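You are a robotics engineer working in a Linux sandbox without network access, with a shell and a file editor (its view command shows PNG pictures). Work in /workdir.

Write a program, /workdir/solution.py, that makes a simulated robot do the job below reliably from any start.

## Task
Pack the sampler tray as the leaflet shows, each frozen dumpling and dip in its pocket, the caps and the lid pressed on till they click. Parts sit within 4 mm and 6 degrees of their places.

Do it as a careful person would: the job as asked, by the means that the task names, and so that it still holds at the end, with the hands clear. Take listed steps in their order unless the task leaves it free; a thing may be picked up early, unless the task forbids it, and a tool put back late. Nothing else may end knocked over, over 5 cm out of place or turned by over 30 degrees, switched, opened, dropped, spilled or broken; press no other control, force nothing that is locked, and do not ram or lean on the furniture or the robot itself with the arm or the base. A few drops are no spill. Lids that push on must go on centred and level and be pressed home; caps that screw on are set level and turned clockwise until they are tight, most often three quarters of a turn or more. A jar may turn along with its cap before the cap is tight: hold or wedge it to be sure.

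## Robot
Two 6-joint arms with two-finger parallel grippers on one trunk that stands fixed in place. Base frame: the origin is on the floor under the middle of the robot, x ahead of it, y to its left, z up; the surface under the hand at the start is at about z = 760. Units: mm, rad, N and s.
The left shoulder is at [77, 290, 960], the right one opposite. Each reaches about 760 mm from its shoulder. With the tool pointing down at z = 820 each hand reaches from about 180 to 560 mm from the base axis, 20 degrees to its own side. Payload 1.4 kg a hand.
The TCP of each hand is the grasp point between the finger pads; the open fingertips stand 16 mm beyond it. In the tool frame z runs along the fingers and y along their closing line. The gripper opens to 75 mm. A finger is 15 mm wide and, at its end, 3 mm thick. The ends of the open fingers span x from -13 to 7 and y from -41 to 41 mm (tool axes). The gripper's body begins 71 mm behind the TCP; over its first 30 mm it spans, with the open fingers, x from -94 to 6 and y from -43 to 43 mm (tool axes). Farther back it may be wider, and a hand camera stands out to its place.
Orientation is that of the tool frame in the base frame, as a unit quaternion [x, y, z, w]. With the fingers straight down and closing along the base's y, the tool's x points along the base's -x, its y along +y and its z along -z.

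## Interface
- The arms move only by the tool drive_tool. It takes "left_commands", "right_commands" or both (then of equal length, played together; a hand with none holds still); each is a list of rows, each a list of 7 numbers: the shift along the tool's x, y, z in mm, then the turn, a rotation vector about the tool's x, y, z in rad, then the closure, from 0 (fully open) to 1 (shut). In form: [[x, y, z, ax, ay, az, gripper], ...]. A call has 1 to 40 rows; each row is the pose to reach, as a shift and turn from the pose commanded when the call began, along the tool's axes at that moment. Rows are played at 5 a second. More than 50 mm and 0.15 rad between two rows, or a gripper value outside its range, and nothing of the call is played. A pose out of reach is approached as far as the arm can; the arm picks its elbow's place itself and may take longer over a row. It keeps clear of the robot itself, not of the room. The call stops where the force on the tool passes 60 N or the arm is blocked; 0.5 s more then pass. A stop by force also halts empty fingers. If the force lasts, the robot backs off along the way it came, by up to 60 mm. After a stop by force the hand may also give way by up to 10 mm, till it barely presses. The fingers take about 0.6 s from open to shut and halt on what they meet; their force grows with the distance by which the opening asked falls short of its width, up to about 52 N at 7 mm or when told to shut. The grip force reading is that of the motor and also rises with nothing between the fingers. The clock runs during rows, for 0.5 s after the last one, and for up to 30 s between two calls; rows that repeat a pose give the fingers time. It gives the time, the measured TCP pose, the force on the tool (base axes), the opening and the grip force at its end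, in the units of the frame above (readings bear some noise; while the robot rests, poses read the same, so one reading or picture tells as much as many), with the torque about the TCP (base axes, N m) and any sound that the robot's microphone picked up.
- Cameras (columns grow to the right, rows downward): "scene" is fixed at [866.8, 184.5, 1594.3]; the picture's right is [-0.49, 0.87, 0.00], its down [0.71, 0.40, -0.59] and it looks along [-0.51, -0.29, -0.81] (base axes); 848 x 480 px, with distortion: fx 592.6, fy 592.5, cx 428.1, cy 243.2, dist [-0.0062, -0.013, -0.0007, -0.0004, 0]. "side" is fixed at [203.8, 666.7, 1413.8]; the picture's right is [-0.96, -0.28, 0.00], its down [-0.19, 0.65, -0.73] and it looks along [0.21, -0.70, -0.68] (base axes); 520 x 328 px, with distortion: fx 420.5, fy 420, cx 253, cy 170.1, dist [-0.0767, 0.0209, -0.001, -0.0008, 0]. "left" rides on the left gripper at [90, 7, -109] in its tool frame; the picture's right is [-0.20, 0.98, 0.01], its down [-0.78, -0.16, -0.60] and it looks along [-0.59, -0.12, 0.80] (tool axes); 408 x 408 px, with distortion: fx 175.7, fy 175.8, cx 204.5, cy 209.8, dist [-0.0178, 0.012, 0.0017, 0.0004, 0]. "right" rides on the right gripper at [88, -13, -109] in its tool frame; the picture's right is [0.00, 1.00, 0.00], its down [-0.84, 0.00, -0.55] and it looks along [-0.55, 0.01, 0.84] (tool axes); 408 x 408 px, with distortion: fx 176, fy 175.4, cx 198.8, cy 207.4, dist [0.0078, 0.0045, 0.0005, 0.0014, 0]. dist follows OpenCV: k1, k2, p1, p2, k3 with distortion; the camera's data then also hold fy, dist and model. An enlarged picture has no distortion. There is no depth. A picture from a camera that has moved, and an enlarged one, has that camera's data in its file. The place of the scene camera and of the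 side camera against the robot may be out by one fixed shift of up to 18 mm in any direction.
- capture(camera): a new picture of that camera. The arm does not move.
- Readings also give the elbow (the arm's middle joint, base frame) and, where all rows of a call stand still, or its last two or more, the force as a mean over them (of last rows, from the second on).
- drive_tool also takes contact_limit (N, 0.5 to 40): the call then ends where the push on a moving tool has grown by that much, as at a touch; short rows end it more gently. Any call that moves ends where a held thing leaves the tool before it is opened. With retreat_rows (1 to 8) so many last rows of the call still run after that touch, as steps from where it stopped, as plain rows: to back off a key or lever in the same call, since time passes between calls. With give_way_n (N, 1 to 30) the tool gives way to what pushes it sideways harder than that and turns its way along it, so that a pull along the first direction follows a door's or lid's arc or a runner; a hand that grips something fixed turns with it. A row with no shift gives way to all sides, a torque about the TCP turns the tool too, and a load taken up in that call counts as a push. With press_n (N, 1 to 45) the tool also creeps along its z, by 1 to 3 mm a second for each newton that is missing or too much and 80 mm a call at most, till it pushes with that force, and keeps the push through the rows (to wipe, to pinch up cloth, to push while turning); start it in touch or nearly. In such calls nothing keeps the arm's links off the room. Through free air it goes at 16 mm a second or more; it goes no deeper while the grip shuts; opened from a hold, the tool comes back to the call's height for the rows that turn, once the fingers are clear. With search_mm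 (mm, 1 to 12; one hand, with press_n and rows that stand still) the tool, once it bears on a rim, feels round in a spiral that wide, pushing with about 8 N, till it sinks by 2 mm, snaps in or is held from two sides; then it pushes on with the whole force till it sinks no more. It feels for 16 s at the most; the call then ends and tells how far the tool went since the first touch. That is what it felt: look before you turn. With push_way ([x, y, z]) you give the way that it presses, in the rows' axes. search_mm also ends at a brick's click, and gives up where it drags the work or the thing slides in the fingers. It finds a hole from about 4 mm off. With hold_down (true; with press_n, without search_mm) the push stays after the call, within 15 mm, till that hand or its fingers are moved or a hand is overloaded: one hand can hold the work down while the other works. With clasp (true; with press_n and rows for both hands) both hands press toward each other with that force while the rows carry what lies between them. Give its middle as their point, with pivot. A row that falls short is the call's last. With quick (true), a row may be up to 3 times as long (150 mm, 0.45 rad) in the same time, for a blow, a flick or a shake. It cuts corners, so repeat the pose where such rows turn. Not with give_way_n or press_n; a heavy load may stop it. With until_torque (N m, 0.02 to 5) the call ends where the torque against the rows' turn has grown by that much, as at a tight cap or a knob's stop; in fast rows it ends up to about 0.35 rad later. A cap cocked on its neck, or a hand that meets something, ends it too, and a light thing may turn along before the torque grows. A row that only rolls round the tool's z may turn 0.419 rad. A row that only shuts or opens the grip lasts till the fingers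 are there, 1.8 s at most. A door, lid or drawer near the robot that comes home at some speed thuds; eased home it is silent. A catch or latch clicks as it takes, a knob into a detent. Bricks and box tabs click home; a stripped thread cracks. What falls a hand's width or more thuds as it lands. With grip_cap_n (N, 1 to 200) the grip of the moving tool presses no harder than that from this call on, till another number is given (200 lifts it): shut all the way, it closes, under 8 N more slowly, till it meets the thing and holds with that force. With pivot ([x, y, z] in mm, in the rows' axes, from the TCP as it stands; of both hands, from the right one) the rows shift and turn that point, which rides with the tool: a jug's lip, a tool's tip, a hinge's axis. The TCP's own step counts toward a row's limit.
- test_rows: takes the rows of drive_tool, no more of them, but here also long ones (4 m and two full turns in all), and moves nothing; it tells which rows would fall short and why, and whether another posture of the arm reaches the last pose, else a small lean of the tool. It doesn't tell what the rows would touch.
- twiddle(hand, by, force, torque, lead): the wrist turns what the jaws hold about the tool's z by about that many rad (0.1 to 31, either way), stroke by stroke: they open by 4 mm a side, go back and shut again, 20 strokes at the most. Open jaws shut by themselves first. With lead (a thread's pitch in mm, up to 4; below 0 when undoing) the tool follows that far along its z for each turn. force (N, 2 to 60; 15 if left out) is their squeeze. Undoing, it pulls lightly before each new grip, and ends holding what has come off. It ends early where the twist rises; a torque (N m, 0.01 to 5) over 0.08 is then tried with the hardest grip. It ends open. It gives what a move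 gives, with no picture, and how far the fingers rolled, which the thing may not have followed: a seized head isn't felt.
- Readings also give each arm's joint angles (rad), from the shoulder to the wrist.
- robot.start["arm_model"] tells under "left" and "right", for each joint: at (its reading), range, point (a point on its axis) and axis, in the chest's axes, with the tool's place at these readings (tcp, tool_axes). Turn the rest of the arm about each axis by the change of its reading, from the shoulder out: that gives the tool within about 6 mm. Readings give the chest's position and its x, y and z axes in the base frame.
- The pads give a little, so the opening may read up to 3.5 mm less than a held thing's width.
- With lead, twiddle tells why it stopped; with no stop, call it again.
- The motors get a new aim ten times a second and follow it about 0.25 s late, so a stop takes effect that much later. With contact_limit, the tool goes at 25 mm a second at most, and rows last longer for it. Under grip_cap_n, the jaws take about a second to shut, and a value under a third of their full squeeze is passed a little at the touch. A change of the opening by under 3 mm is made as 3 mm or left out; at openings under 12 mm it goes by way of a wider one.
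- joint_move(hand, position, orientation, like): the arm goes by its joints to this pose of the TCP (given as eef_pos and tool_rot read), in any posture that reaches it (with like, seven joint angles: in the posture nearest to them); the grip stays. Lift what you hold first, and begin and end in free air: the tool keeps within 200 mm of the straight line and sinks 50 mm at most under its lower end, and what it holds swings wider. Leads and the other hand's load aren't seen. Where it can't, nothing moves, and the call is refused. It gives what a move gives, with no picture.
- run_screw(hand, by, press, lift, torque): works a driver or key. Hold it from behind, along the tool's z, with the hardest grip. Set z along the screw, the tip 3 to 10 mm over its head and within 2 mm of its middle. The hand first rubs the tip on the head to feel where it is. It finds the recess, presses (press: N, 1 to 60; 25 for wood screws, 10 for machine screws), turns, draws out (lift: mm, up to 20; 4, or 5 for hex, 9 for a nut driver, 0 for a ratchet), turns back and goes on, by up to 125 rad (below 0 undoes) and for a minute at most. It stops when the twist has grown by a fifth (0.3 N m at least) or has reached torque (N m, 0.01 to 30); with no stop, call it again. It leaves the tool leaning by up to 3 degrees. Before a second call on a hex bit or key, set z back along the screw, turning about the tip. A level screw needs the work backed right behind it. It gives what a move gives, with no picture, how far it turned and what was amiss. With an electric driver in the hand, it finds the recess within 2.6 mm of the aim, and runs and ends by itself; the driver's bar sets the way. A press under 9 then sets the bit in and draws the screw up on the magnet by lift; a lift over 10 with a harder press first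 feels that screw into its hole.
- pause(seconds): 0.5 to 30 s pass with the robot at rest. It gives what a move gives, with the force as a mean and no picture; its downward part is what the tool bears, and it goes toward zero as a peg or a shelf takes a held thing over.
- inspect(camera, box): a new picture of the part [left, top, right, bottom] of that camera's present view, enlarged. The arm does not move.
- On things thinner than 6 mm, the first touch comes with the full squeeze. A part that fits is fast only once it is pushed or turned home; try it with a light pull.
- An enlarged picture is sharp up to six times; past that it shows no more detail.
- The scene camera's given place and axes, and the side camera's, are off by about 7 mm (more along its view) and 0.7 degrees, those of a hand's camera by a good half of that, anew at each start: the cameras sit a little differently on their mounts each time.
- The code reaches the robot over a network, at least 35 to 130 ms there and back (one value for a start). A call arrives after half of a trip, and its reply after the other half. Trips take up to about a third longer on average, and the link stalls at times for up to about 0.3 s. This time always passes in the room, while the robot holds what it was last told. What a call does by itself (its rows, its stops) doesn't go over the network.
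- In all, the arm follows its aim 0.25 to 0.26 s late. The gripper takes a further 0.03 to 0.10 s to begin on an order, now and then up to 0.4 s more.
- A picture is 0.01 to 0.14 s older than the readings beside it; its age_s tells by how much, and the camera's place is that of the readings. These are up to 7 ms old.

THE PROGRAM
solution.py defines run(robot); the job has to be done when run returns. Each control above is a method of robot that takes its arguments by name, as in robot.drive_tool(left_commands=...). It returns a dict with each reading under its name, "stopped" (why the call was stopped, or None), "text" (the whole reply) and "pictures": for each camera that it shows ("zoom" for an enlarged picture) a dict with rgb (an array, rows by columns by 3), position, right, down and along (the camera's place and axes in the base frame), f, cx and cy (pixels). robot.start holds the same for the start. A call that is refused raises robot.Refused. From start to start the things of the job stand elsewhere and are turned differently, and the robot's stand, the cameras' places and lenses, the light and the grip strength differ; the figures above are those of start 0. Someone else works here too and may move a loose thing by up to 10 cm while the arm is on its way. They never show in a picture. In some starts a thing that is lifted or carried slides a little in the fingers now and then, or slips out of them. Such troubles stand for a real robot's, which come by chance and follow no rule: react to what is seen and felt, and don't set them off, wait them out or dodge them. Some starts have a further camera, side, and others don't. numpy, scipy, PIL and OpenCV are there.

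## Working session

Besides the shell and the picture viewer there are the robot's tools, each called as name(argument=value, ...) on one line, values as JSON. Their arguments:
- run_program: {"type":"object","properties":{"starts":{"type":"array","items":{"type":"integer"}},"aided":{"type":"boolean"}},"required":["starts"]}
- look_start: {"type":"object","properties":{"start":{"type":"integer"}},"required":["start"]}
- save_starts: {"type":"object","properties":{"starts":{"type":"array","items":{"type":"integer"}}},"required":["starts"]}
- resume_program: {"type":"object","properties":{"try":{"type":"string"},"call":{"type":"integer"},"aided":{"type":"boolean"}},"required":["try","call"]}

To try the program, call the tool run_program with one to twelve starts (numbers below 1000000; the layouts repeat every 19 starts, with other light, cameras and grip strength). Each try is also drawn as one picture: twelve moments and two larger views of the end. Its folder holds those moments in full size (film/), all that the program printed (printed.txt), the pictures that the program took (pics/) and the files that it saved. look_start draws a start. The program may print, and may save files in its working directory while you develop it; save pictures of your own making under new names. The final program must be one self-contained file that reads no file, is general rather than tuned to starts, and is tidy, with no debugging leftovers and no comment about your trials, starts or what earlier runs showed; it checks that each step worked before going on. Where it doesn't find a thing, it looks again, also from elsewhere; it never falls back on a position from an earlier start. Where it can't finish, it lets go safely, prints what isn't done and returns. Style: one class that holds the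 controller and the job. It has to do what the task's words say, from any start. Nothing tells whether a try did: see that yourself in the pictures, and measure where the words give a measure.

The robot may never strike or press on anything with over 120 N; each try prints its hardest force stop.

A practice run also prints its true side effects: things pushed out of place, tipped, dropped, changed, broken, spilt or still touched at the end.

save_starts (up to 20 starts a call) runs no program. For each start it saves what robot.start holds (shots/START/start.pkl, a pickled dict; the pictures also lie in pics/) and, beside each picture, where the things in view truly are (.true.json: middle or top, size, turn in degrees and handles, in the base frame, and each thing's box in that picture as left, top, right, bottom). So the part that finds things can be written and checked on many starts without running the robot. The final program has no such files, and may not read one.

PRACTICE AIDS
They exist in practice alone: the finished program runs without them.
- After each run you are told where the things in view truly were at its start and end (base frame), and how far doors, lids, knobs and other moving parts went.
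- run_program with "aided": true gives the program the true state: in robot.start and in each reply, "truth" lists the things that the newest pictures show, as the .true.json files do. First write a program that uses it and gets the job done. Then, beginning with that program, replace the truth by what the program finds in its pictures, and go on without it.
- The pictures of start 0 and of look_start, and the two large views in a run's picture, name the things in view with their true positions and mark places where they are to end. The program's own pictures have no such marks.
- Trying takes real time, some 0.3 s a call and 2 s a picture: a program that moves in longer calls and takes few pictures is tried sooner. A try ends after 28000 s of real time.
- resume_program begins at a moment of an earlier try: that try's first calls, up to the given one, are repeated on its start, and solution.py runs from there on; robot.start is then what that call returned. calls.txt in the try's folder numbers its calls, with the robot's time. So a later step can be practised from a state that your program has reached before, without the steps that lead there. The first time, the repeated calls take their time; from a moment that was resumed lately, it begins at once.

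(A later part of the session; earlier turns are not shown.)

View /workdir/view/a.png

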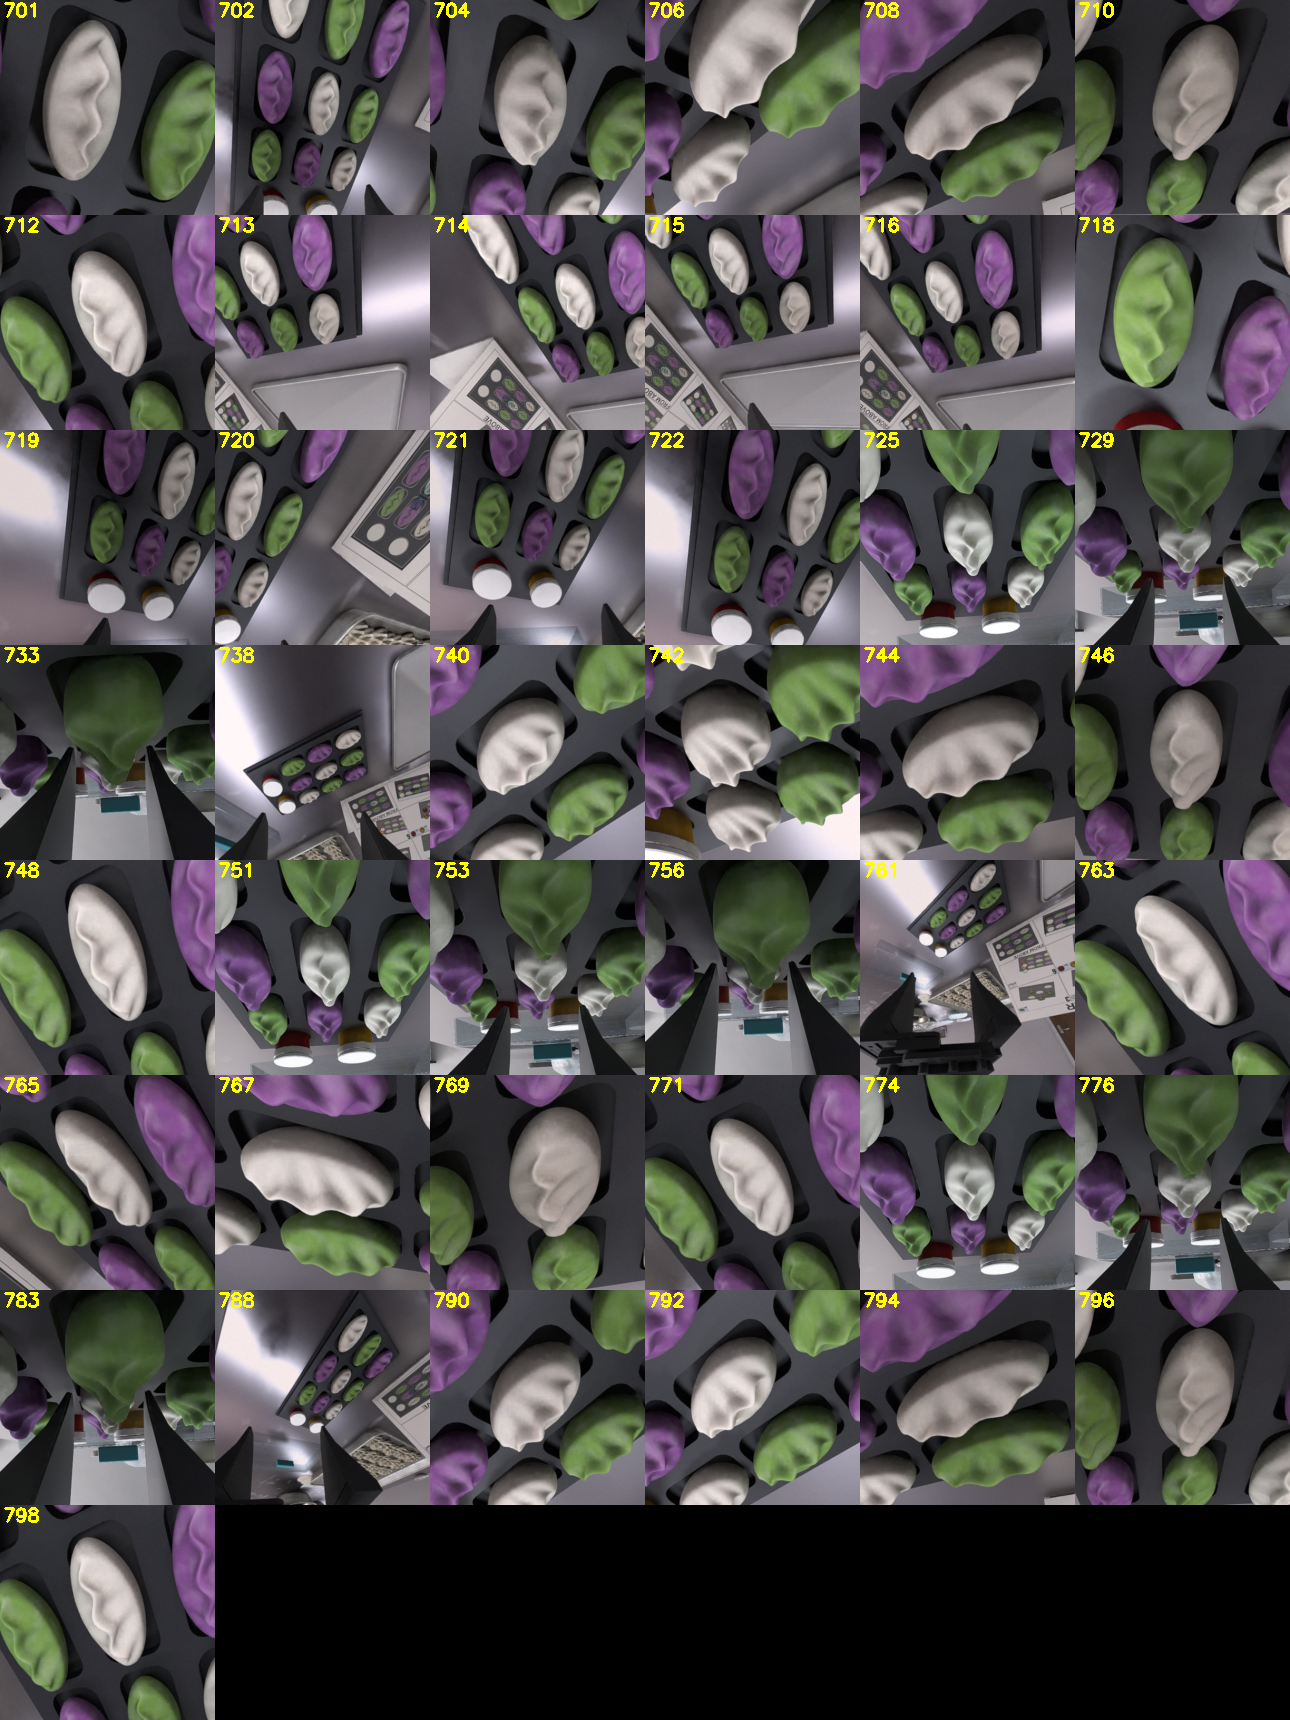

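```bash
cd /workdir && cat src/c_sight.py
```

```text
class Packer:
    """The controller and the job."""

    def __init__(self, robot):
        self.robot = robot
        self.random, self.clicks, self.setbacks = np.random.default_rng(0), 0, 0
        self.lenses = {name: self.as_view(picture) for name, picture in robot.start["pictures"].items()}
        self.arms = {hand: SimpleNamespace(q=None, way=np.zeros(6), closure=0.0, load=None,
                                           trim=shift(), stray=0.0, adrift=False) for hand in SIDE}
        self.take_readings(robot.start)
        for hand, arm in self.arms.items():
            arm.aim, arm.lags = link_poses(hand, arm.q)[-1], np.array([-DEAD_BAND, DEAD_BAND])
            arm.mount = np.linalg.solve(arm.aim, self.lenses[hand].eye)
        self.state = np.r_[500, -120, 772, 0, 1, np.zeros(58)]
        joints = np.array([0.6, 0.6, 0.6, 3.5, 2, 4] + [0.01, 0.08, 0.15, 0.6, 0.6, 0.01] + [0.12] * 6) * DEG
        errors = np.diag(np.r_[joints, [3.5] * 3, [0.4 * DEG] * 3, 2, 4, 2, 0.3 * DEG, 0.9 * DEG])
        errors[24:27, 3] = 14, 0, -2.7  # the TCP is read far better than the wrist's pitch
        self.spread = block_diag(np.diag([300, 300, 12, 3, 0.03]) ** 2, errors @ errors.T, errors @ errors.T)
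        self.prior, self.sightings = (self.state, self.spread), []
        self.things, self.slots, self.leaflet, self.busy = [], [], shift(5000), "right"
        self.steel, self.worktop, self.last_seen = None, None, self.state[:3]

    def take_readings(self, reply):
        """Note where the arms are; the finely read TCP sharpens the coarsely read joints."""
        self.reply = reply
        self.clicks += any(sound in str(reply.get("heard")) for sound in ("snap", "click"))
        weights = np.array([10, 10, 10, 1000, 1000, 1000])
        for hand, arm in self.arms.items():
            q = np.delete(reply[hand + "_joint angles"], 2)
            read = nudge(np.r_[reply[hand + "_eef_pos"], Rotation.from_quat(reply[hand + "_tool_rot"]).as_rotvec()])
            miss = step_between(link_poses(hand, q)[-1], read) * weights
            rates = arm_jacobian(hand, q) * weights[:, None]
            q = q + np.linalg.solve(rates.T @ rates + 2500 ** 2 * np.eye(6), rates.T @ miss)
            if arm.q is not None:
                arm.way = np.clip(arm.way + (q - arm.q) / 0.0025, -1, 1)
            arm.q, arm.gap = q, reply[hand + "_finger_gap"]
            if arm.load:
                arm.load.pose = self.true_tool(hand) @ arm.hold

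    # Calibration

    def tool_at(self, hand, q, way, state, torques=None):
        """Where the tool really is at these joint readings, if the joints came this way."""
        errors = state[ARM_STATE[hand]]
        torques = weight_torques(hand, q) if torques is None else torques
        q = q + errors[:6] + errors[6:12] * torques + errors[12:18] * way
        return footing(hand, errors[24:], q, 1) @ link_poses(hand, q)[-1]

    def true_tool(self, hand):
        """Where the tool is now, trimmed by the last sight of the tray from near here."""
        arm = self.arms[hand]
        return arm.trim @ self.tool_at(hand, arm.q, arm.way, self.state)

    def true_mount(self, hand, state):
        return nudge(state[ARM_STATE[hand]][18:24]) @ self.arms[hand].mount

    def tray_pose(self, state=None):
        state = self.state if state is None else state
        return shift(*state[:3]) @ turn(2, state[3])

    @property
    def scale(self):
        return self.state[4]

    @property
    def table(self):
        return self.state[2] - TRAY_HEIGHT * self.scale

    def tray_miss(self, view, seen, scale):
        """The step from the tray as seen in a view's axes to the tray as calibrated, and its Jacobian."""
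        torques = weight_torques(view.hand, view.q)

        def miss(state):
            eye = self.tool_at(view.hand, view.q, view.way, state, torques) @ self.true_mount(view.hand, state)
            expected = np.linalg.solve(eye, self.tray_pose(state))
            expected[:3, 3] *= scale / state[4]
            return step_between(seen, expected)

        used = np.eye(len(self.state))[np.r_[0:5, ARM_STATE[view.hand]]]
        return miss(self.state), slopes(lambda step: miss(self.state + step @ used), np.zeros(len(used))) @ used

    @staticmethod
    def wobble(rates):
        """The spread of a sighting that no calibration explains."""
        arm = np.r_[np.array([0.04, 0.04, 0.05, 0.1, 0.1, 0.1]) * DEG, np.zeros(12), [0.2] * 3, np.zeros(8)]
        return rates * np.r_[np.zeros(5), arm, arm] ** 2 @ rates.T

    def calibrate(self):
        """Fit the state to the sightings of the tray; those that came as a surprise count less."""
        mean, spread = self.prior
        for _ in range(5):
            stiffness = np.linalg.inv(spread)
            pull = stiffness @ (self.state - mean)
            for sighting in self.sightings:
                fit, (miss, rates) = sighting.fit, self.tray_miss(sighting, sighting.seen, sighting.scale)
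                slack = fit.stiffness @ self.wobble(rates) * max(1, fit.surprise / 3) ** 2
                soften = rates.T @ np.linalg.inv(np.eye(6) + slack)
                stiffness += soften @ fit.stiffness @ rates
                pull += soften @ (fit.stiffness @ miss + fit.pull)
            self.spread = np.linalg.inv(stiffness)
            self.state = self.state - self.spread @ pull
            if pull @ self.spread @ pull < 1:
                break

    def loosen_tray(self, distance):
        """Keep what is calibrated, but allow that the tray has since moved by about this much."""
        self.spread = self.spread + np.diag(np.r_[1, 1, 0, 0.006, np.zeros(59)] * distance) ** 2
        self.prior, self.sightings = (self.state, self.spread), []

    # Pictures

    @staticmethod
    def as_view(picture):
        eye = shift(*picture["position"])
        eye[:3, :3] = Rotation.from_matrix(np.c_[picture["right"], picture["down"], picture["along"]]).as_matrix()
        return SimpleNamespace(rgb=blur(np.float32(picture["rgb"]), 0.7), eye=eye, f=picture["f"], hand=None,
                               centre=np.array([picture["cx"], picture["cy"]]), guides={})

    def lens(self, camera):
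        """The whole field of a camera from where it is now."""
        lens = self.lenses[camera]
        if camera in SIDE:
            lens.eye = self.true_tool(camera) @ self.true_mount(camera, self.state)
        return lens

    def look(self, camera, points, margin=8):
        """An enlarged picture of the part of a camera's field that holds these points."""
        lens = self.lens(camera)
        size = np.array(lens.rgb.shape[1::-1])
        limit = size * (1, 0.7 if camera in SIDE else 1)
        pixels = project(lens, points)
        low = np.clip(pixels.min(0) - margin, 0, limit - 70)
        high = np.clip(pixels.max(0) + margin, low + 70, limit)
        reply = self.robot.inspect(camera=camera, box=[int(edge) for edge in (*low, *high)])
        return self.develop(camera, reply["pictures"]["zoom"])

    def develop(self, camera, picture):
        view = self.as_view(picture)
        view.clear = np.ones(view.rgb.shape[:2], np.float32)
        view.tints = self.tints(view.rgb, self.neutral(view.rgb, self.neutral(self.lenses[camera].rgb)))
        if camera in SIDE:
            arm = self.arms[camera]
            view.hand, view.q, view.way, view.eye = camera, arm.q, arm.way, self.lens(camera).eye
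            view = self.without(view, [carry(self.true_tool(camera), block) for block in hand_blocks(arm.gap)])
        return view

    @staticmethod
    def without(view, clouds):
        """The view with everything behind these convex clouds blanked."""
        clear = view.clear.copy()
        for cloud in clouds:
            hull = cv2.convexHull(np.int32(np.clip(project(view, cloud), -9000, 9000)))
            cv2.fillConvexPoly(clear, hull, 0)
            cv2.polylines(clear, [hull], True, 0, int(2 + view.f / 70))
        return SimpleNamespace(**{**vars(view), "clear": clear})

    @staticmethod
    def tints(rgb, neutral):
        """Colours as points in a plane: the direction is the hue, the length the saturation."""
        balanced = rgb / np.float32(neutral)
        return balanced @ np.float32([[1, 0], [-0.5, 0.866], [-0.5, -0.866]]) / (balanced.mean(-1, keepdims=True) + 8)

    def neutral(self, rgb, guess=None):
        """The colour that grey has in a picture."""
        colours = rgb[::4, ::4].reshape(-1, 3)
        usable = (colours.min(1) > 30) & (colours.max(1) < 245)
        if guess is not None:
            usable &= np.linalg.norm(self.tints(colours, guess), axis=1) < 0.22
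        colours = np.r_[colours[usable], [np.ones(3) if guess is None else guess]]
        return np.median(colours / colours.mean(1, keepdims=True), axis=0)

    @staticmethod
    def guide(view, colour):
        """A picture of how much each pixel is of a colour; it falls across a thing's outline."""
        if colour not in view.guides:
            bright = np.log(view.rgb.mean(2) + 8)
            if colour == "grey":
                guide = bright
            else:
                hue, strength = COLOURS[colour]
                along, across = np.moveaxis(view.tints @ np.float32(turn(2, hue * DEG)[:2, :2]), -1, 0)
                if colour == "white":
                    vivid = np.clip(np.hypot(along, across) - 0.2, 0, 0.3)
                    guide = 4 * np.clip(along, -0.1, 0.12) + 0.7 * bright - 3 * vivid
                else:
                    guide = 1.5 * np.tanh(np.maximum(along - np.abs(across), 0) / strength)
            view.guides[colour] = guide
        return view.guides[colour]

    # Finding outlines

    def tray_outline(self, eye):
        """The tray's edges and the outlines of the packed parts, as far as they don't hide each other."""
        points, tangents, walls, slants = TRAY_EDGES
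        rays = eye - points * self.scale
        facing = ((rays * walls).sum(1) > slants[:, 0] * rays[:, 2]) & (not self.covered())
        rings = [silhouette(np.maximum(carry(slot.lies, slot.kind.cloud * self.scale), (-np.inf, -np.inf, -1)), eye, 24)
                 for slot in self.slots if slot.lies is not None and slot.kind is not LID]
        points, tangents = np.hstack([(points[facing] * self.scale, tangents[facing])] + rings)
        covers = np.r_[np.zeros(facing.sum()), np.full(24 * len(rings), -1)]
        for ring, along in rings:
            covers += ((points - eye) @ unit(np.cross(ring - eye, along)).T).max(1) < 1.5
        return points[covers < 1], tangents[covers < 1]

    def covered(self):
        """Whether the clear lid is over the tray; the packed parts show through it, the tray's edges hardly."""
        return any(part.kind is LID and np.linalg.norm(part.pose[:2, 3] - self.state[:2]) < 60
                   for part in self.everything())

    def tray_points(self):
        return carry(self.tray_pose(), corners(np.linspace(-125, 125, 7), np.linspace(-75, 75, 5), [0]) * self.scale)

    def tray_silhouette(self, eye):
        points, tangents = silhouette(corners((-125, 125), (-74, 74), (-3, -TRAY_HEIGHT)) * self.scale, eye)
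        return points, -tangents

    @staticmethod
    def draw(view, outline, pose):
        """An outline's points, their pixels, and the directions in which the guide should fall there."""
        local = np.linalg.solve(view.eye, pose)
        eye = -local[:3, 3] @ local[:3, :3]
        points, tangents = outline(eye)
        normals = unit(np.cross(points - eye, tangents) @ local[:2, :3].T)
        return points, project(view, carry(pose, points)), normals

    def hunt(self, view, colour, outline, poses, height, span, grain):
        """Slide the outlines of nearby poses over the table; returns (score, pose) of the best places."""
        drawn = []
        for pose in poses:
            _, pixels, normals = self.draw(view, outline, pose)
            spots = cast(view, np.r_[project(view, [pose[:3, 3]]), pixels], height)[:, :2]
            along = cast(view, pixels + normals[:, ::-1] * (1, -1), height)[:, :2] - spots[1:]
            drawn.append((np.int32(np.round((spots[1:] - spots[0]) / grain)), unit(along[:, ::-1] * (1, -1))))
        steps, radius = int(span / grain), min(max(np.abs(spots).max() for spots, _ in drawn), 100)
        ticks = np.arange(-steps - radius, steps + radius + 1) * grain
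        middle = cast(view, project(view, [poses[0][:3, 3]]), height)[0]
        grid = project(view, middle + np.stack(np.broadcast_arrays(ticks[:, None], ticks, 0), -1))
        detail = 0.4 * grain * view.f / np.linalg.norm(middle - view.eye[:3, 3])
        fall = -np.stack(np.gradient(sample(blur(self.guide(view, colour), detail), grid)), -1)
        fall *= cv2.erode(np.float32(sample(view.clear, grid) > 0.99), np.ones((3, 3)))[..., None]
        fall = fall / (np.linalg.norm(fall, axis=2, keepdims=True) + (0.015 if colour == "white" else 0.05))
        if colour == "white":
            fall, drawn = either_way(fall), [(spots, either_way(normals)) for spots, normals in drawn]
        fall = blur(fall, 0.7)
        windows = sliding_window_view(fall, (2 * steps + 1,) * 2, axis=(0, 1))
        drawn = [(tuple(np.clip(spots + radius, 0, 2 * radius).T), np.float32(normals)) for spots, normals in drawn]
        scores = np.array([np.tensordot(normals, windows[spots], 2) / len(normals) for spots, normals in drawn])
        best, found = scores.max(0), []
        for i, j in np.argwhere((best == cv2.dilate(best, np.ones((9, 9)))) & (best > 0.02)):
            pose = poses[scores[:, i, j].argmax()].copy()
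            pose[:3, 3] = cast(view, grid[None, i + radius, j + radius], pose[2, 3])[0]
            found.append((best[i, j], pose))
        return found

    @staticmethod
    def pick_apart(found, distance, count):
        """The poses of the best finds that lie at least this far from each other."""
        kept = []
        for _, pose in sorted(found, key=lambda find: -find[0]):
            if all(np.linalg.norm(pose[:2, 3] - other[:2, 3]) >= distance for other in kept):
                kept.append(pose)
        return kept[:count]

    def trace(self, view, colour, pixels, normals, reach):
        """The likeliest edge within reach along each normal, and how distinct it is (0 to 1)."""
        def fall(values, width):
            return (np.roll(values, width, 1) - np.roll(values, -width, 1))[:, 6:-6]

        offsets = np.arange(-int(2 * reach) - 7, int(2 * reach) + 8) / 2
        lines = pixels[:, None] + offsets[:, None] * normals[:, None]
        lines = lines[:, :, None] + np.array([[-1.5], [0], [1.5]]) * (normals[:, ::-1] * (1, -1))[:, None, None]
        rgb = sample(view.rgb, lines).mean(2)
        change = np.linalg.norm(fall(rgb, 1), axis=2)
        merit = np.clip(fall(sample(self.guide(view, colour), lines).mean(2), 2), 0, 0.45)
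        if colour != "grey":
            near, far = fall(np.log(rgb + 8), 2), fall(np.log(rgb + 8), 6)
            sharp = np.clip(6 * (unit(near) * (near - far / 3)).sum(2), 0, 0.2)
            merit = sharp * (1 + 3 * merit)
        before, after = np.roll(change, 1, 1), np.roll(change, -1, 1)
        merit *= (change > before) & (change >= after) & (sample(view.clear, lines).min(2)[:, 6:-6] > 0.99)
        merit *= np.exp(-0.5 * (offsets[6:-6] / reach) ** 2) * (np.abs(offsets[6:-6]) <= reach)
        best = np.arange(len(pixels)), merit.argmax(1)
        bend = np.maximum(2 * change[best] - before[best] - after[best], 1e-6)
        offset = offsets[6:-6][best[1]] + 0.25 * np.clip((after[best] - before[best]) / bend, -1, 1)
        return pixels + offset[:, None] * normals, np.clip(merit[best] / 0.14, 0, 1) ** 2

    def align(self, view, colour, outline, start, spread, slack):
        """Move a pose, within its spread, till its outline lies on edges no more than slack mm away."""
        step, spring = np.zeros(6), np.linalg.inv(spread)
        fit = SimpleNamespace(pose=start, support=0.0, near=0.0, shown=0.0, surprise=0.0)
        zoom = view.f / np.linalg.norm(start[:3, 3] - view.eye[:3, 3])
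        for reach in np.geomspace(max(3, slack * zoom), max(2.5, 1.4 * zoom), 6):
            points, pixels, normals = self.draw(view, outline, fit.pose)
            shown = sample(view.clear, pixels[:, None] + [[-3], [3]] * normals[:, None]).min(1) > 0.99
            if shown.sum() < 12:
                return fit
            points, normals = points[shown], normals[shown]
            edges, weights = self.trace(view, colour, pixels[shown], normals, reach)
            for _ in range(5):
                fit.pose = start @ nudge(step)
                local = np.linalg.solve(view.eye, fit.pose)
                seen = carry(local, points)
                flat = seen[:, :2] / seen[:, 2:]
                miss = ((view.f * flat + view.centre - edges) * normals).sum(1)
                lever = view.f / seen[:, 2:] * np.c_[normals, -(normals * flat).sum(1)] @ local[:3, :3]
                rates = np.c_[lever, np.cross(points, lever)]
                trusted = rates.T * weights ** 2 / (1 + (5 * miss / reach) ** 2)
                fit.stiffness, fit.pull = trusted @ rates, trusted @ miss
                step = step - np.linalg.solve(fit.stiffness + spring, fit.pull + spring @ step)
        fit.support = np.mean((np.abs(miss) < reach / 2.5) & (weights > 0.3))
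        fit.near = np.mean(weights > 0.3)
        fit.shown, fit.surprise = shown.mean(), np.sqrt(step @ spring @ step)
        return fit

    def scatter(self, pose, spread, count):
        """A pose and random ones around it."""
        steps = self.random.standard_normal((count, 6)) @ np.linalg.cholesky(spread).T
        return [pose] + [pose @ nudge(step * (0, 0, 1, 1, 1, 1)) for step in steps]

    def fit_fingers(self, view, tool):
        """The best fit for the open fingers round the tool's expected pose."""
        spread = np.diag([4, 4, 4] + [0.4 * DEG] * 3) ** 2
        view.clear[:] = 1
        return max((self.align(view, "grey", line_outline(FINGERS), tool @ shift(*step), spread, 6)
                    for step in corners((0, -7, 7), (0, -6, 6), [0])), key=lambda fit: fit.support)

    def tray_spread(self, view):
        """How far the tray may appear in a view from where the calibration expects it."""
        _, rates = self.tray_miss(view, np.linalg.solve(view.eye, self.tray_pose()), self.scale)
        return rates @ self.spread @ rates.T + self.wobble(rates)

    def search_tray(self, view):
        """Look for the tray anywhere in a view; on success the state holds its place."""
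        spread = np.diag([15, 15, 15, 3 * DEG, 3 * DEG, 4 * DEG]) ** 2
        height, found, fits = self.state[2], [], []
        for x, y in product(range(340, 700, 120), range(-380, 240, 120)):
            poses = [pose for yaw in np.arange(0, 180, 6) * DEG
                     for pose in self.scatter(shift(x, y, height) @ turn(2, yaw), spread, 3)]
            if sample(view.clear, project(view, carry(poses[0], corners((-60, 60), (-60, 60), [0])))).any():
                found += self.hunt(view, "grey", self.tray_silhouette, poses, height, 66, 6)
        for rough, flip in product(self.pick_apart(found, 25, 4), (0, np.pi)):
            poses = self.scatter(rough @ turn(2, flip), spread, 100)
            for pose in self.pick_apart(self.hunt(view, "grey", self.tray_outline, poses, height, 25, 2.5), 5, 1):
                fits.append(self.align(view, "grey", self.tray_outline, pose, spread * 4, 6))
        best = max(fits, key=lambda fit: fit.support * (fit.shown > 0.6), default=None)
        if best is None or best.support < 0.7 or best.shown < 0.6:
            return False
        self.state = np.r_[best.pose[:2, 3], height, heading(best.pose), self.state[4:]]
        self.loosen_tray(100)
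        self.add_sighting(view, best)
        return True

    def sight_tray(self, view, strict=False):
        """Fit the tray near its expected place and, if it shows well, calibrate on it."""
        def fit_from(pose):
            fit = self.align(view, "grey", self.tray_outline, pose, spread * 4, 5)
            step = step_between(expected, fit.pose)
            fit.support, fit.surprise = (fit.support + fit.near) / 2, np.sqrt(step @ np.linalg.solve(spread, step))
            if self.covered():
                fit.support = 0.18 + self.crispness(view, self.tray_outline, fit.pose)
            return fit

        expected, spread = self.tray_pose(), self.tray_spread(view)
        view = self.without(view, [carry(thing.pose, thing.kind.cloud * self.scale) for thing in self.things])
        fits = [fit_from(expected)]
        if fits[0].support < 0.9:
            span = np.clip(3 * np.sqrt(spread[0, 0] + spread[1, 1]), 15, 110)
            poses = self.scatter(expected, spread * 1.5, 150)
            found = self.hunt(view, "grey", self.tray_outline, poses, self.state[2], span, 2.5)
            fits += [fit_from(pose) for pose in self.pick_apart(found, 5, 3)]
        fit = max(fits, key=lambda fit: fit.support - 0.005 * fit.surprise)
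        self.spy_fit("tray", view, self.tray_outline, fit, expected)
        far_off = fit.surprise > (6 if strict or fit.support < 0.85 else 30)
        if far_off or fit.support < (LIKELY if strict else SURE) or fit.shown < 0.12:
            return False
        self.add_sighting(view, fit)
        return True

    def add_sighting(self, view, fit):
        seen = np.linalg.solve(view.eye, fit.pose)
        sighting = SimpleNamespace(hand=view.hand, q=view.q, way=view.way, seen=seen.copy(), scale=self.scale, fit=fit)
        self.sightings.append(sighting)
        self.calibrate()
        seen[:3, 3] *= self.scale / sighting.scale
        view.eye[:] = self.tray_pose() @ np.linalg.inv(seen)
        arm = self.arms[view.hand]
        arm.trim = view.eye @ np.linalg.inv(self.lens(view.hand).eye) @ arm.trim
```

```bash
cd /workdir && cat src/e_motion.py
```

```text
    # Moving

    def readings_for(self, hand, tool):
        """The joint readings at which the tool really has this pose, or each of a stack of poses."""
        errors, q = self.state[ARM_STATE[hand]], joints_for(hand, tool)
        foot = footing(hand, errors[24:], np.nan_to_num(q), -1)
        q = np.where(q[..., 2:3] > STRAIGHT_ELBOW, joints_for(hand, np.linalg.solve(foot, tool)) - errors[:6], np.nan)
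        return q - errors[6:12] * weight_torques(hand, q if q.ndim == 1 else self.arms[hand].q)

    def play(self, hand, aims, **options):
        """Send the tool through these commanded poses; False if something stopped it."""
        arm, poses = self.arms[hand], []
        for aim in aims:
            start = poses[-1] if poses else arm.aim
            step = step_between(start, aim)
            parts = int(max(np.linalg.norm(step[:3]) / 48, np.linalg.norm(step[3:]) / 0.145)) + 1
            poses += [start @ nudge(step * (part + 1) / parts) for part in range(parts)]
        for first in range(0, len(poses), 40):
            rows = [[*step_between(arm.aim, pose).tolist(), arm.closure] for pose in poses[first:first + 40]]
            self.take_readings(self.robot.drive_tool(**{hand + "_commands": rows}, **options))
            arm.aim = poses[first:first + 40][-1]
            if self.reply["stopped"] or "out of reach" in self.reply["text"]:
                print("A move fell short:", self.reply["stopped"] or "out of reach")
                lead = DEAD_BAND * arm.way * (not self.reply["stopped"])
                arm.aim, arm.adrift = link_poses(hand, arm.q + lead)[-1], True
                return False
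        return True

    def regain_aim(self, hand):
        """After a stop, find the commanded pose anew: midway between where the joints rest from either side."""
        arm, rests = self.arms[hand], []
        arm.adrift = False
        for sense in (1, -1):
            away = link_poses(hand, arm.q + 3 * sense * DEAD_BAND * (1, 1, -1, 1, 1, 1))[-1]
            self.play(hand, [away, away, arm.aim, arm.aim])
            rests.append(arm.q)
        self.note("REGAIN", step_between(arm.aim, link_poses(hand, np.mean(rests, axis=0))[-1]) / (1, 1, 1, DEG, DEG, DEG))
        arm.aim, arm.lags = link_poses(hand, np.mean(rests, axis=0))[-1], arm.lags - arm.lags.mean(0)

    def aim_for(self, hand, q, ways=0):
        """The pose to command for joints that come these ways to these readings, against friction and load."""
        arm = self.arms[hand]
        friction = (arm.lags[1] - arm.lags[0]) / 2
        friction[1] *= 0.3 + 0.07 * weight_torques(hand, q)[1]
        sag = joint_give(hand, q, arm.load.kind.weight) if arm.load else 0
        return link_poses(hand, q + arm.lags.mean(0) + ways * friction + sag - arm.stray * ELBOW_FOLD)[-1]

    def follow(self, hand, path, learn=0.12):
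        """Go through joint readings in free air, and learn how much each joint lags and the elbow strays."""
        arm, aims, ways = self.arms[hand], [], np.zeros(6)
        path = [np.clip(q, JOINT_MIN - 0.12, JOINT_MAX + 0.07) for q in path if np.isfinite(q).all()] or [arm.q]
        for before, q in zip([arm.q, *path], path):
            ways = np.where(np.abs(q - before) > 2e-4, np.sign(q - before), ways)
            aims.append(self.aim_for(hand, q, ways))
        if not self.play(hand, aims + aims[-1:]):
            return False
        arm.lags += learn * (path[-1] - arm.q) * [ways < 0, ways > 0]
        arm.lags = np.clip(arm.lags, -DEAD_BAND - 2 * DEG, DEAD_BAND + 2 * DEG)
        stray = (arm.q - path[-1])[2]
        if not ways[2] and abs(stray) > 0.2 * DEG:
            arm.stray += learn * (stray + np.sign(stray) * DEAD_BAND[2])
        return True

    def slide(self, hand, tool, pace=12.0, learn=0.12):
        """Move the tool in a straight line, pace mm a row."""
        start = self.true_tool(hand)
        step = step_between(start, tool)
        rows = int(max(np.linalg.norm(step[:3]) / pace, np.linalg.norm(step[3:]) / 0.08)) + 1
        path = np.array([self.readings_for(hand, start @ nudge(step * row / rows)) for row in range(rows + 1)])
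        return self.follow(hand, path[1:] + np.nan_to_num(self.arms[hand].q - path[0]), learn)

    def settle(self, hand, tool, tolerance):
        """Bring the tool within tolerance (mm sideways and in height, degrees of tilt and yaw) with few joints.

        False if it can't even get near.
        """
        arm = self.arms[hand]
        lags = arm.lags.copy()
        weigh = block_diag(tool[:3, :3], tool[:3, :3] / DEG) / np.array(tolerance)[[0, 0, 1, 2, 2, 3], None]
        for _ in range(13):
            miss = weigh @ step_between(self.true_tool(hand), tool)
            if miss @ miss < 1:
                break
            rates, choices = weigh @ arm_jacobian(hand, arm.q), []
            for used in list(product((0, 1), repeat=6))[1:]:
                change = np.linalg.lstsq(rates * used, miss, rcond=None)[0] * used
                jerk = np.sum((rates * used * JOINT_JERK) ** 2)
                choices.append((np.sum((miss - rates @ change) ** 2) + jerk, change))
            self.follow(hand, [arm.q + min(choices, key=lambda choice: choice[0])[1]], learn=0.55)
        arm.lags += 0.8 * (lags - arm.lags)
        return np.linalg.norm(step_between(self.true_tool(hand), tool) / (6, 6, 6, 0.08, 0.08, 0.08)) < 1

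    def relax(self, hand):
        """Stop pushing, so that the joints rest in their friction."""
        self.play(hand, [self.aim_for(hand, self.arms[hand].q)])

    def set_fingers(self, hand, gap, **options):
        arm = self.arms[hand]
        arm.closure = float(np.clip(1 - gap / 75, 0, 1))
        self.play(hand, [arm.aim], **options)

    def reachable(self, hand, tools):
        q = self.readings_for(hand, tools)
        return ((q > JOINT_MIN) & (q < JOINT_MAX)).all(-1)

    def raised(self, hand, tool, height):
        """The pose this far above another, tipped outward where the arm would be too short."""
        hinge = unit(np.cross(tool[:3, 3] - (60, 300 * SIDE[hand], 0), (0, 0, 1))) @ tool[:3, :3]
        for angle in np.arange(0, 45, 1.5) * DEG:
            pose = shift(z=height) @ tool @ nudge(np.r_[0, 0, 0, angle * hinge])
            q = self.readings_for(hand, pose)
            if q[2] > JOINT_MIN[2] - 0.1 and q[3] < JOINT_MAX[3] + 0.04:
                break
        return pose

    def rise(self, hand):
        """Lift the hand straight up till fingers and load are above the small parts."""
        tool, load = self.true_tool(hand), self.arms[hand].load
        lowest = load.pose[2, 3] if load else tool[2, 3] - 16
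        tops = [pose[2, 3] + size[2] for pose, size in self.part_solids(load)
                if np.linalg.norm(pose[:2, 3] - tool[:2, 3]) < 60]
        height = max(tops + [self.table + 40]) + 16 - lowest
        if height > 3:
            self.slide(hand, self.raised(hand, tool, height), learn=0)

    def travel(self, hand, tool):
        """Take the tool to a pose by as low a way as keeps the hand and its load clear of everything."""
        if hand != self.busy:
            self.park(self.busy)
        arm, routes, self.busy = self.arms[hand], [], hand
        arm.trim, arm.stray = shift(), 0.0
        start = self.true_tool(hand)
        points = np.vstack(hand_points(max(arm.gap, 75 * (1 - arm.closure))))
        if arm.load:
            points = np.r_[points, self.body_of(arm.load.kind, arm.hold)]
        step, goal = step_between(start, tool), self.readings_for(hand, tool)
        if not np.isfinite(goal).all():
            return
        swing = np.abs(goal - arm.q).max()
        rows = int(max(np.linalg.norm(step[:3]) / 36, np.linalg.norm(step[3:]) / 0.12, swing / 0.14)) + 2
        tools = np.array([self.tool_at(hand, q, 0, self.state) for q in np.linspace(arm.q, goal, rows)])
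        for draw, level in product((0, 70, 140), (0, 85, 105, 130, 170)):
            tools[:, :3, 3] = np.linspace(start[:3, 3], tool[:3, 3], rows)
            tools[:, 0, 3] -= draw * np.sin(np.linspace(0, np.pi, rows))
            route = np.array([self.raised(hand, pose, max(0, self.table + level - pose[2, 3])) for pose in tools])
            routes.append((self.room(carry(route, points), self.solids(arm.load)).min(), route))
            if routes[-1][0] > 13:
                break
        route = max(routes, key=lambda route: int(route[0] / 3))[1]
        climbs, sinks = route[[0, -1], 2, 3] > (start[2, 3] + 5, tool[2, 3] + 5)
        route = [route[0]] * int(climbs) + [*route] + [route[-1]] * int(sinks)
        self.follow(hand, [self.readings_for(hand, pose) for pose in route] + [goal])
        if arm.adrift and tool[2, 3] > self.table + 70:
            self.regain_aim(hand)

    def park(self, hand):
        self.rise(hand)
        self.travel(hand, hand_pose((230, 450 * SIDE[hand], 1000), 0.1 * SIDE[hand], 0.25))

    def face(self, hand, points, eye, margin=8, ease=30):
        """Bring a hand's camera near a place from which it sees these points, and take their picture."""
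        arm, random, count = self.arms[hand], self.random, 1500
        swing = np.arctan2(eye[1] - 300 * SIDE[hand], eye[0] + 60)
        tools = hand_pose((0, 0, 0), swing + random.uniform(-1.3, 1.3, count), random.uniform(-0.2, 1.1, count),
                          random.uniform(-0.3, 0.3, count))
        strays = random.standard_normal((count, 3)) * random.choice((3, 15, 40, 90), (count, 1))
        tools[:, :3, 3] = eye + strays - tools[:, :3, :3] @ arm.mount[:3, 3]
        across, down, ahead = np.moveaxis(carry(np.linalg.inv(tools @ arm.mount), points), -1, 0)
        in_field = (np.abs(across) < ahead) & (np.abs(down + 0.48 * ahead) < 0.55 * ahead)
        rays = (eye + strays)[:, None] - points
        past_plate = points[:, 0] + rays[..., 0] * (845 - points[:, 2]) / np.maximum(rays[..., 2], 50) > 155
        costs = np.linalg.norm(strays, axis=1) + 500 * (1 - (in_field & past_plate).mean(1))
        q = self.readings_for(hand, tools)
        costs += ease * np.abs(q - arm.q).max(1) + 150 * np.maximum(1 - q[:, 2], 0)
        usable = self.reachable(hand, tools) & (tools[:, 0, 3] > 230) & (tools[:, 2, 3] > self.table + 85)
        body, solids = np.vstack(hand_points(75)), self.solids(arm.load)
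        if not arm.load:
            arm.closure = 0.0
        for tool in tools[usable][np.argsort(costs[usable])]:
            if self.room(carry(tool, body), solids).min() > 30:
                self.travel(hand, tool)
                break
        return self.look(hand, points, margin)

    # Planning

    def leaflet_solid(self):
        """The leaflet with its stand; far away as long as it isn't known."""
        return [(self.leaflet @ turn(1, LEAFLET_LEAN) @ shift(195, 128, -100), (200, 205, 390))]

    def tray_solid(self):
        size = np.array([125.5, 74.8, TRAY_HEIGHT]) * self.scale
        return [(self.tray_pose() @ shift(z=-size[2]), size)]

    def part_solids(self, apart):
        return [(part.pose, np.array(part.kind.size) * self.scale) for part in self.everything() if part is not apart]

    def solids(self, apart=None):
        """Pose and size of all that stands in the way, apart from one thing."""
        return self.tray_solid() + self.part_solids(apart) + self.leaflet_solid() + ROBOT_BODY

    @staticmethod
    def room(points, solids):
        """How far each point is from the nearest of these solids."""
        room = np.full(points.shape[:-1], np.inf)
        for pose, (half_x, half_y, height) in solids:
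            x, y, z = np.moveaxis((points - pose[:3, 3]) @ pose[:3, :3], -1, 0)
            radius = half_y if half_y < 30 else 5
            beside = np.hypot(np.maximum(np.abs(x) - half_x + radius, 0), np.maximum(np.abs(y) - half_y + radius, 0))
            room = np.minimum(room, np.maximum(beside - radius, z - height))
        return room

    def strain(self, hand, tools, gap, apart, rise=20):
        """How hard each of these tool poses is to reach and how cramped it is; inf where it can't be done."""
        usable = self.reachable(hand, tools) & self.reachable(hand, shift(z=rise) @ tools)
        q, solids = self.readings_for(hand, tools)[usable], self.solids(apart)
        fingers, rest = (carry(tools[usable], points) for points in hand_points(gap))
        near = np.minimum(self.room(rest, solids), rest[..., 2] - self.table).min(-1)
        strain = np.full(usable.shape, np.inf)
        strain[usable] = ((q[:, 5] / 2.4) ** 4 + (0.82 / q[:, 2]) ** 4
                          + np.maximum(1 - near / 14, 0) ** 2 * 8 + 30 * (near < 3)
                          + np.maximum(1 - self.room(fingers, solids).min(-1) / 2.5, 0) ** 2 / 4)
        return strain

    def grasps(self, kind):
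        """The ways to hold a part: the tool's pose in its frame, the width gripped and how awkward that is."""
        grasps = []
        leans = range(-24, 25, 3) if kind is DUMPLING else (-9, 0, 9) if kind.roll else [0]
        for (yaw, width), pitch, lean in product(kind.widths.items(), range(-36 if kind.roll else -18, 49, 6), leans):
            tips = hand_pose((0, 0, kind.waist * self.scale), yaw * DEG, pitch * DEG, lean * DEG)
            tool = tips @ shift(2 * bool(kind.roll), 0, -16)
            spare = carry(tool, hand_points(width)[0])[:, 2].min() - kind.low * self.scale
            tool = tool @ shift(z=max(3, spare / -tool[2, 2]))
            cost = ((pitch - 5) / 28) ** 2 + (lean / 9) ** 2 + abs(yaw) / 120
            grasps.append(SimpleNamespace(tool=tool, width=width * self.scale, cost=cost))
        return grasps

    def free_spots(self, thing):
        """Random poses at which a part can be laid aside: where the dumplings stood, or on the table well away."""
        count, random = 4000, self.random
        poses = shift(random.uniform(230, 640, count), random.uniform(-500, 300, count), self.table)
        poses = poses @ turn(2, random.uniform(0, 2 * np.pi, count))
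        bodies = self.body_of(thing.kind, poses)
        feet = self.body_of(thing.kind, poses @ np.diag([0.6, 0.6, 0, 1]))[..., :2]
        on_steel = (self.steel.find_simplex(feet) >= 0).all(1) & (thing.kind is not LID)
        on_table = (self.worktop.find_simplex(feet) >= 0).all(1)
        steel_middle = (self.steel.min_bound + self.steel.max_bound) / 2
        on_table &= np.linalg.norm(bodies[..., :2] - steel_middle, axis=2).min(1) > 185
        poses[on_steel, 2, 3] += STEEL_FLOOR * self.scale
        return poses[(on_steel | on_table) & (self.room(bodies, self.solids(thing)).min(1) > 12)][:80]

    def best_moves(self, thing, kind, starts, ends):
        """The easiest move of a part with one grip, for each start and end; either may be a single pose.

        After setbacks chance has a say, so that a grip that fails isn't tried for ever.
        """
        grasps = self.grasps(kind)
        if len(starts) + len(ends) > 2:
            grasps = [grasp for grasp in grasps if grasp.cost < 6]
        turns = turn(2, np.arange(kind.turns) * 2 * np.pi / kind.turns)
        tools, options = turns[:, None] @ np.array([grasp.tool for grasp in grasps]), []
        gap, rise = grasps[0].width + 11, kind.size[2] / 2
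        for hand in SIDE:
            take, put = np.broadcast_arrays(*(self.strain(hand, poses[:, None, None] @ tools, gap, thing, rise)
                                              for poses in (starts, ends)))
            take = take + self.random.uniform(0, 1, take.shape[1:]) ** 0.2 * 2 * max(self.setbacks - 1, 0)
            costs = take.min(1) + put.min(1) + [grasp.cost for grasp in grasps]
            options.append([SimpleNamespace(cost=costs[i, g], hand=hand, grasp=grasps[g], thing=thing,
                                            take=turns[take[i, :, g].argmin()], put=turns[put[i, :, g].argmin()])
                            for i, g in enumerate(costs.argmin(1))])
        return [min(pair, key=lambda move: move.cost) for pair in zip(*options)]

    def rolled(self, kind, roll):
        """The pose, over a spot, of a toppled part that has been rolled back to this angle."""
        waist = toppled(kind.upright, roll).waist
        return shift(z=waist * self.scale) @ turn(0, roll - kind.roll) @ shift(z=-kind.waist * self.scale)

    def relays(self, thing, seat):
        """Moves of a part to free spots, each with the cost of what has to follow.

        A toppled part is rolled back till it drops onto its foot, or first laid on its side where that can be done.
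        """
        kind, spots, moves = thing.kind, self.free_spots(thing), []
        if kind.roll:
            risk, side = 5 * kind.roll * self.over_tray(thing.pose), FALLEN[kind.name][0]
            ways = [(self.rolled(kind, RIGHTED * (kind.roll > 2 * RIGHTED)), [risk] * len(spots))]
            if kind.roll > 2 * RIGHTED:
                rightings = self.best_moves(thing, side, spots, spots @ self.rolled(side, RIGHTED))
                ways.append((self.rolled(kind, side.roll - 2 * DEG), [move.cost + 3 for move in rightings]))
        else:
            ways = [(shift(), [move.cost + 2 for move in self.best_moves(thing, kind, spots, seat[None])])]
        for posture, costs in ways:
            for move, spot, cost in zip(self.best_moves(thing, kind, thing.pose[None], spots @ posture), spots, costs):
                move.cost, move.slot, move.spot, move.put = move.cost + cost, None, spot, posture @ move.put
                moves.append(move)
        return moves

    def plan(self, slot):
        """The next move for a slot: a fitting part goes into it, or first to a spot from where that is easier.

        Parts that have gone astray come first. A cap or lid that lies askew is laid flat before it goes on again.
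        """
        seat, things = self.seat(slot), self.alike(self.things, slot)
        things = [thing for thing in things if thing.kind.roll or self.over_tray(thing.pose, 15)] or things
        move = min((self.best_moves(thing, thing.kind, thing.pose[None], seat[None])[0] for thing in things),
                   key=lambda move: (move.cost, move.thing.pose[1, 3]))
        move.slot = slot
        askew = slot.kind.name in CLICKING and self.over_tray(move.thing.pose)
        move.cost += np.inf if move.thing.kind.roll else 25 * askew
        if move.cost > 3:
            move = min([move] + self.relays(move.thing, seat), key=lambda option: option.cost)
        if not np.isfinite(move.cost):
            raise RuntimeError(f"a {label(slot)} or its place is out of reach")
        return move

    def seat(self, slot):
        return self.tray_pose() @ shift(*slot.place * self.scale)
```

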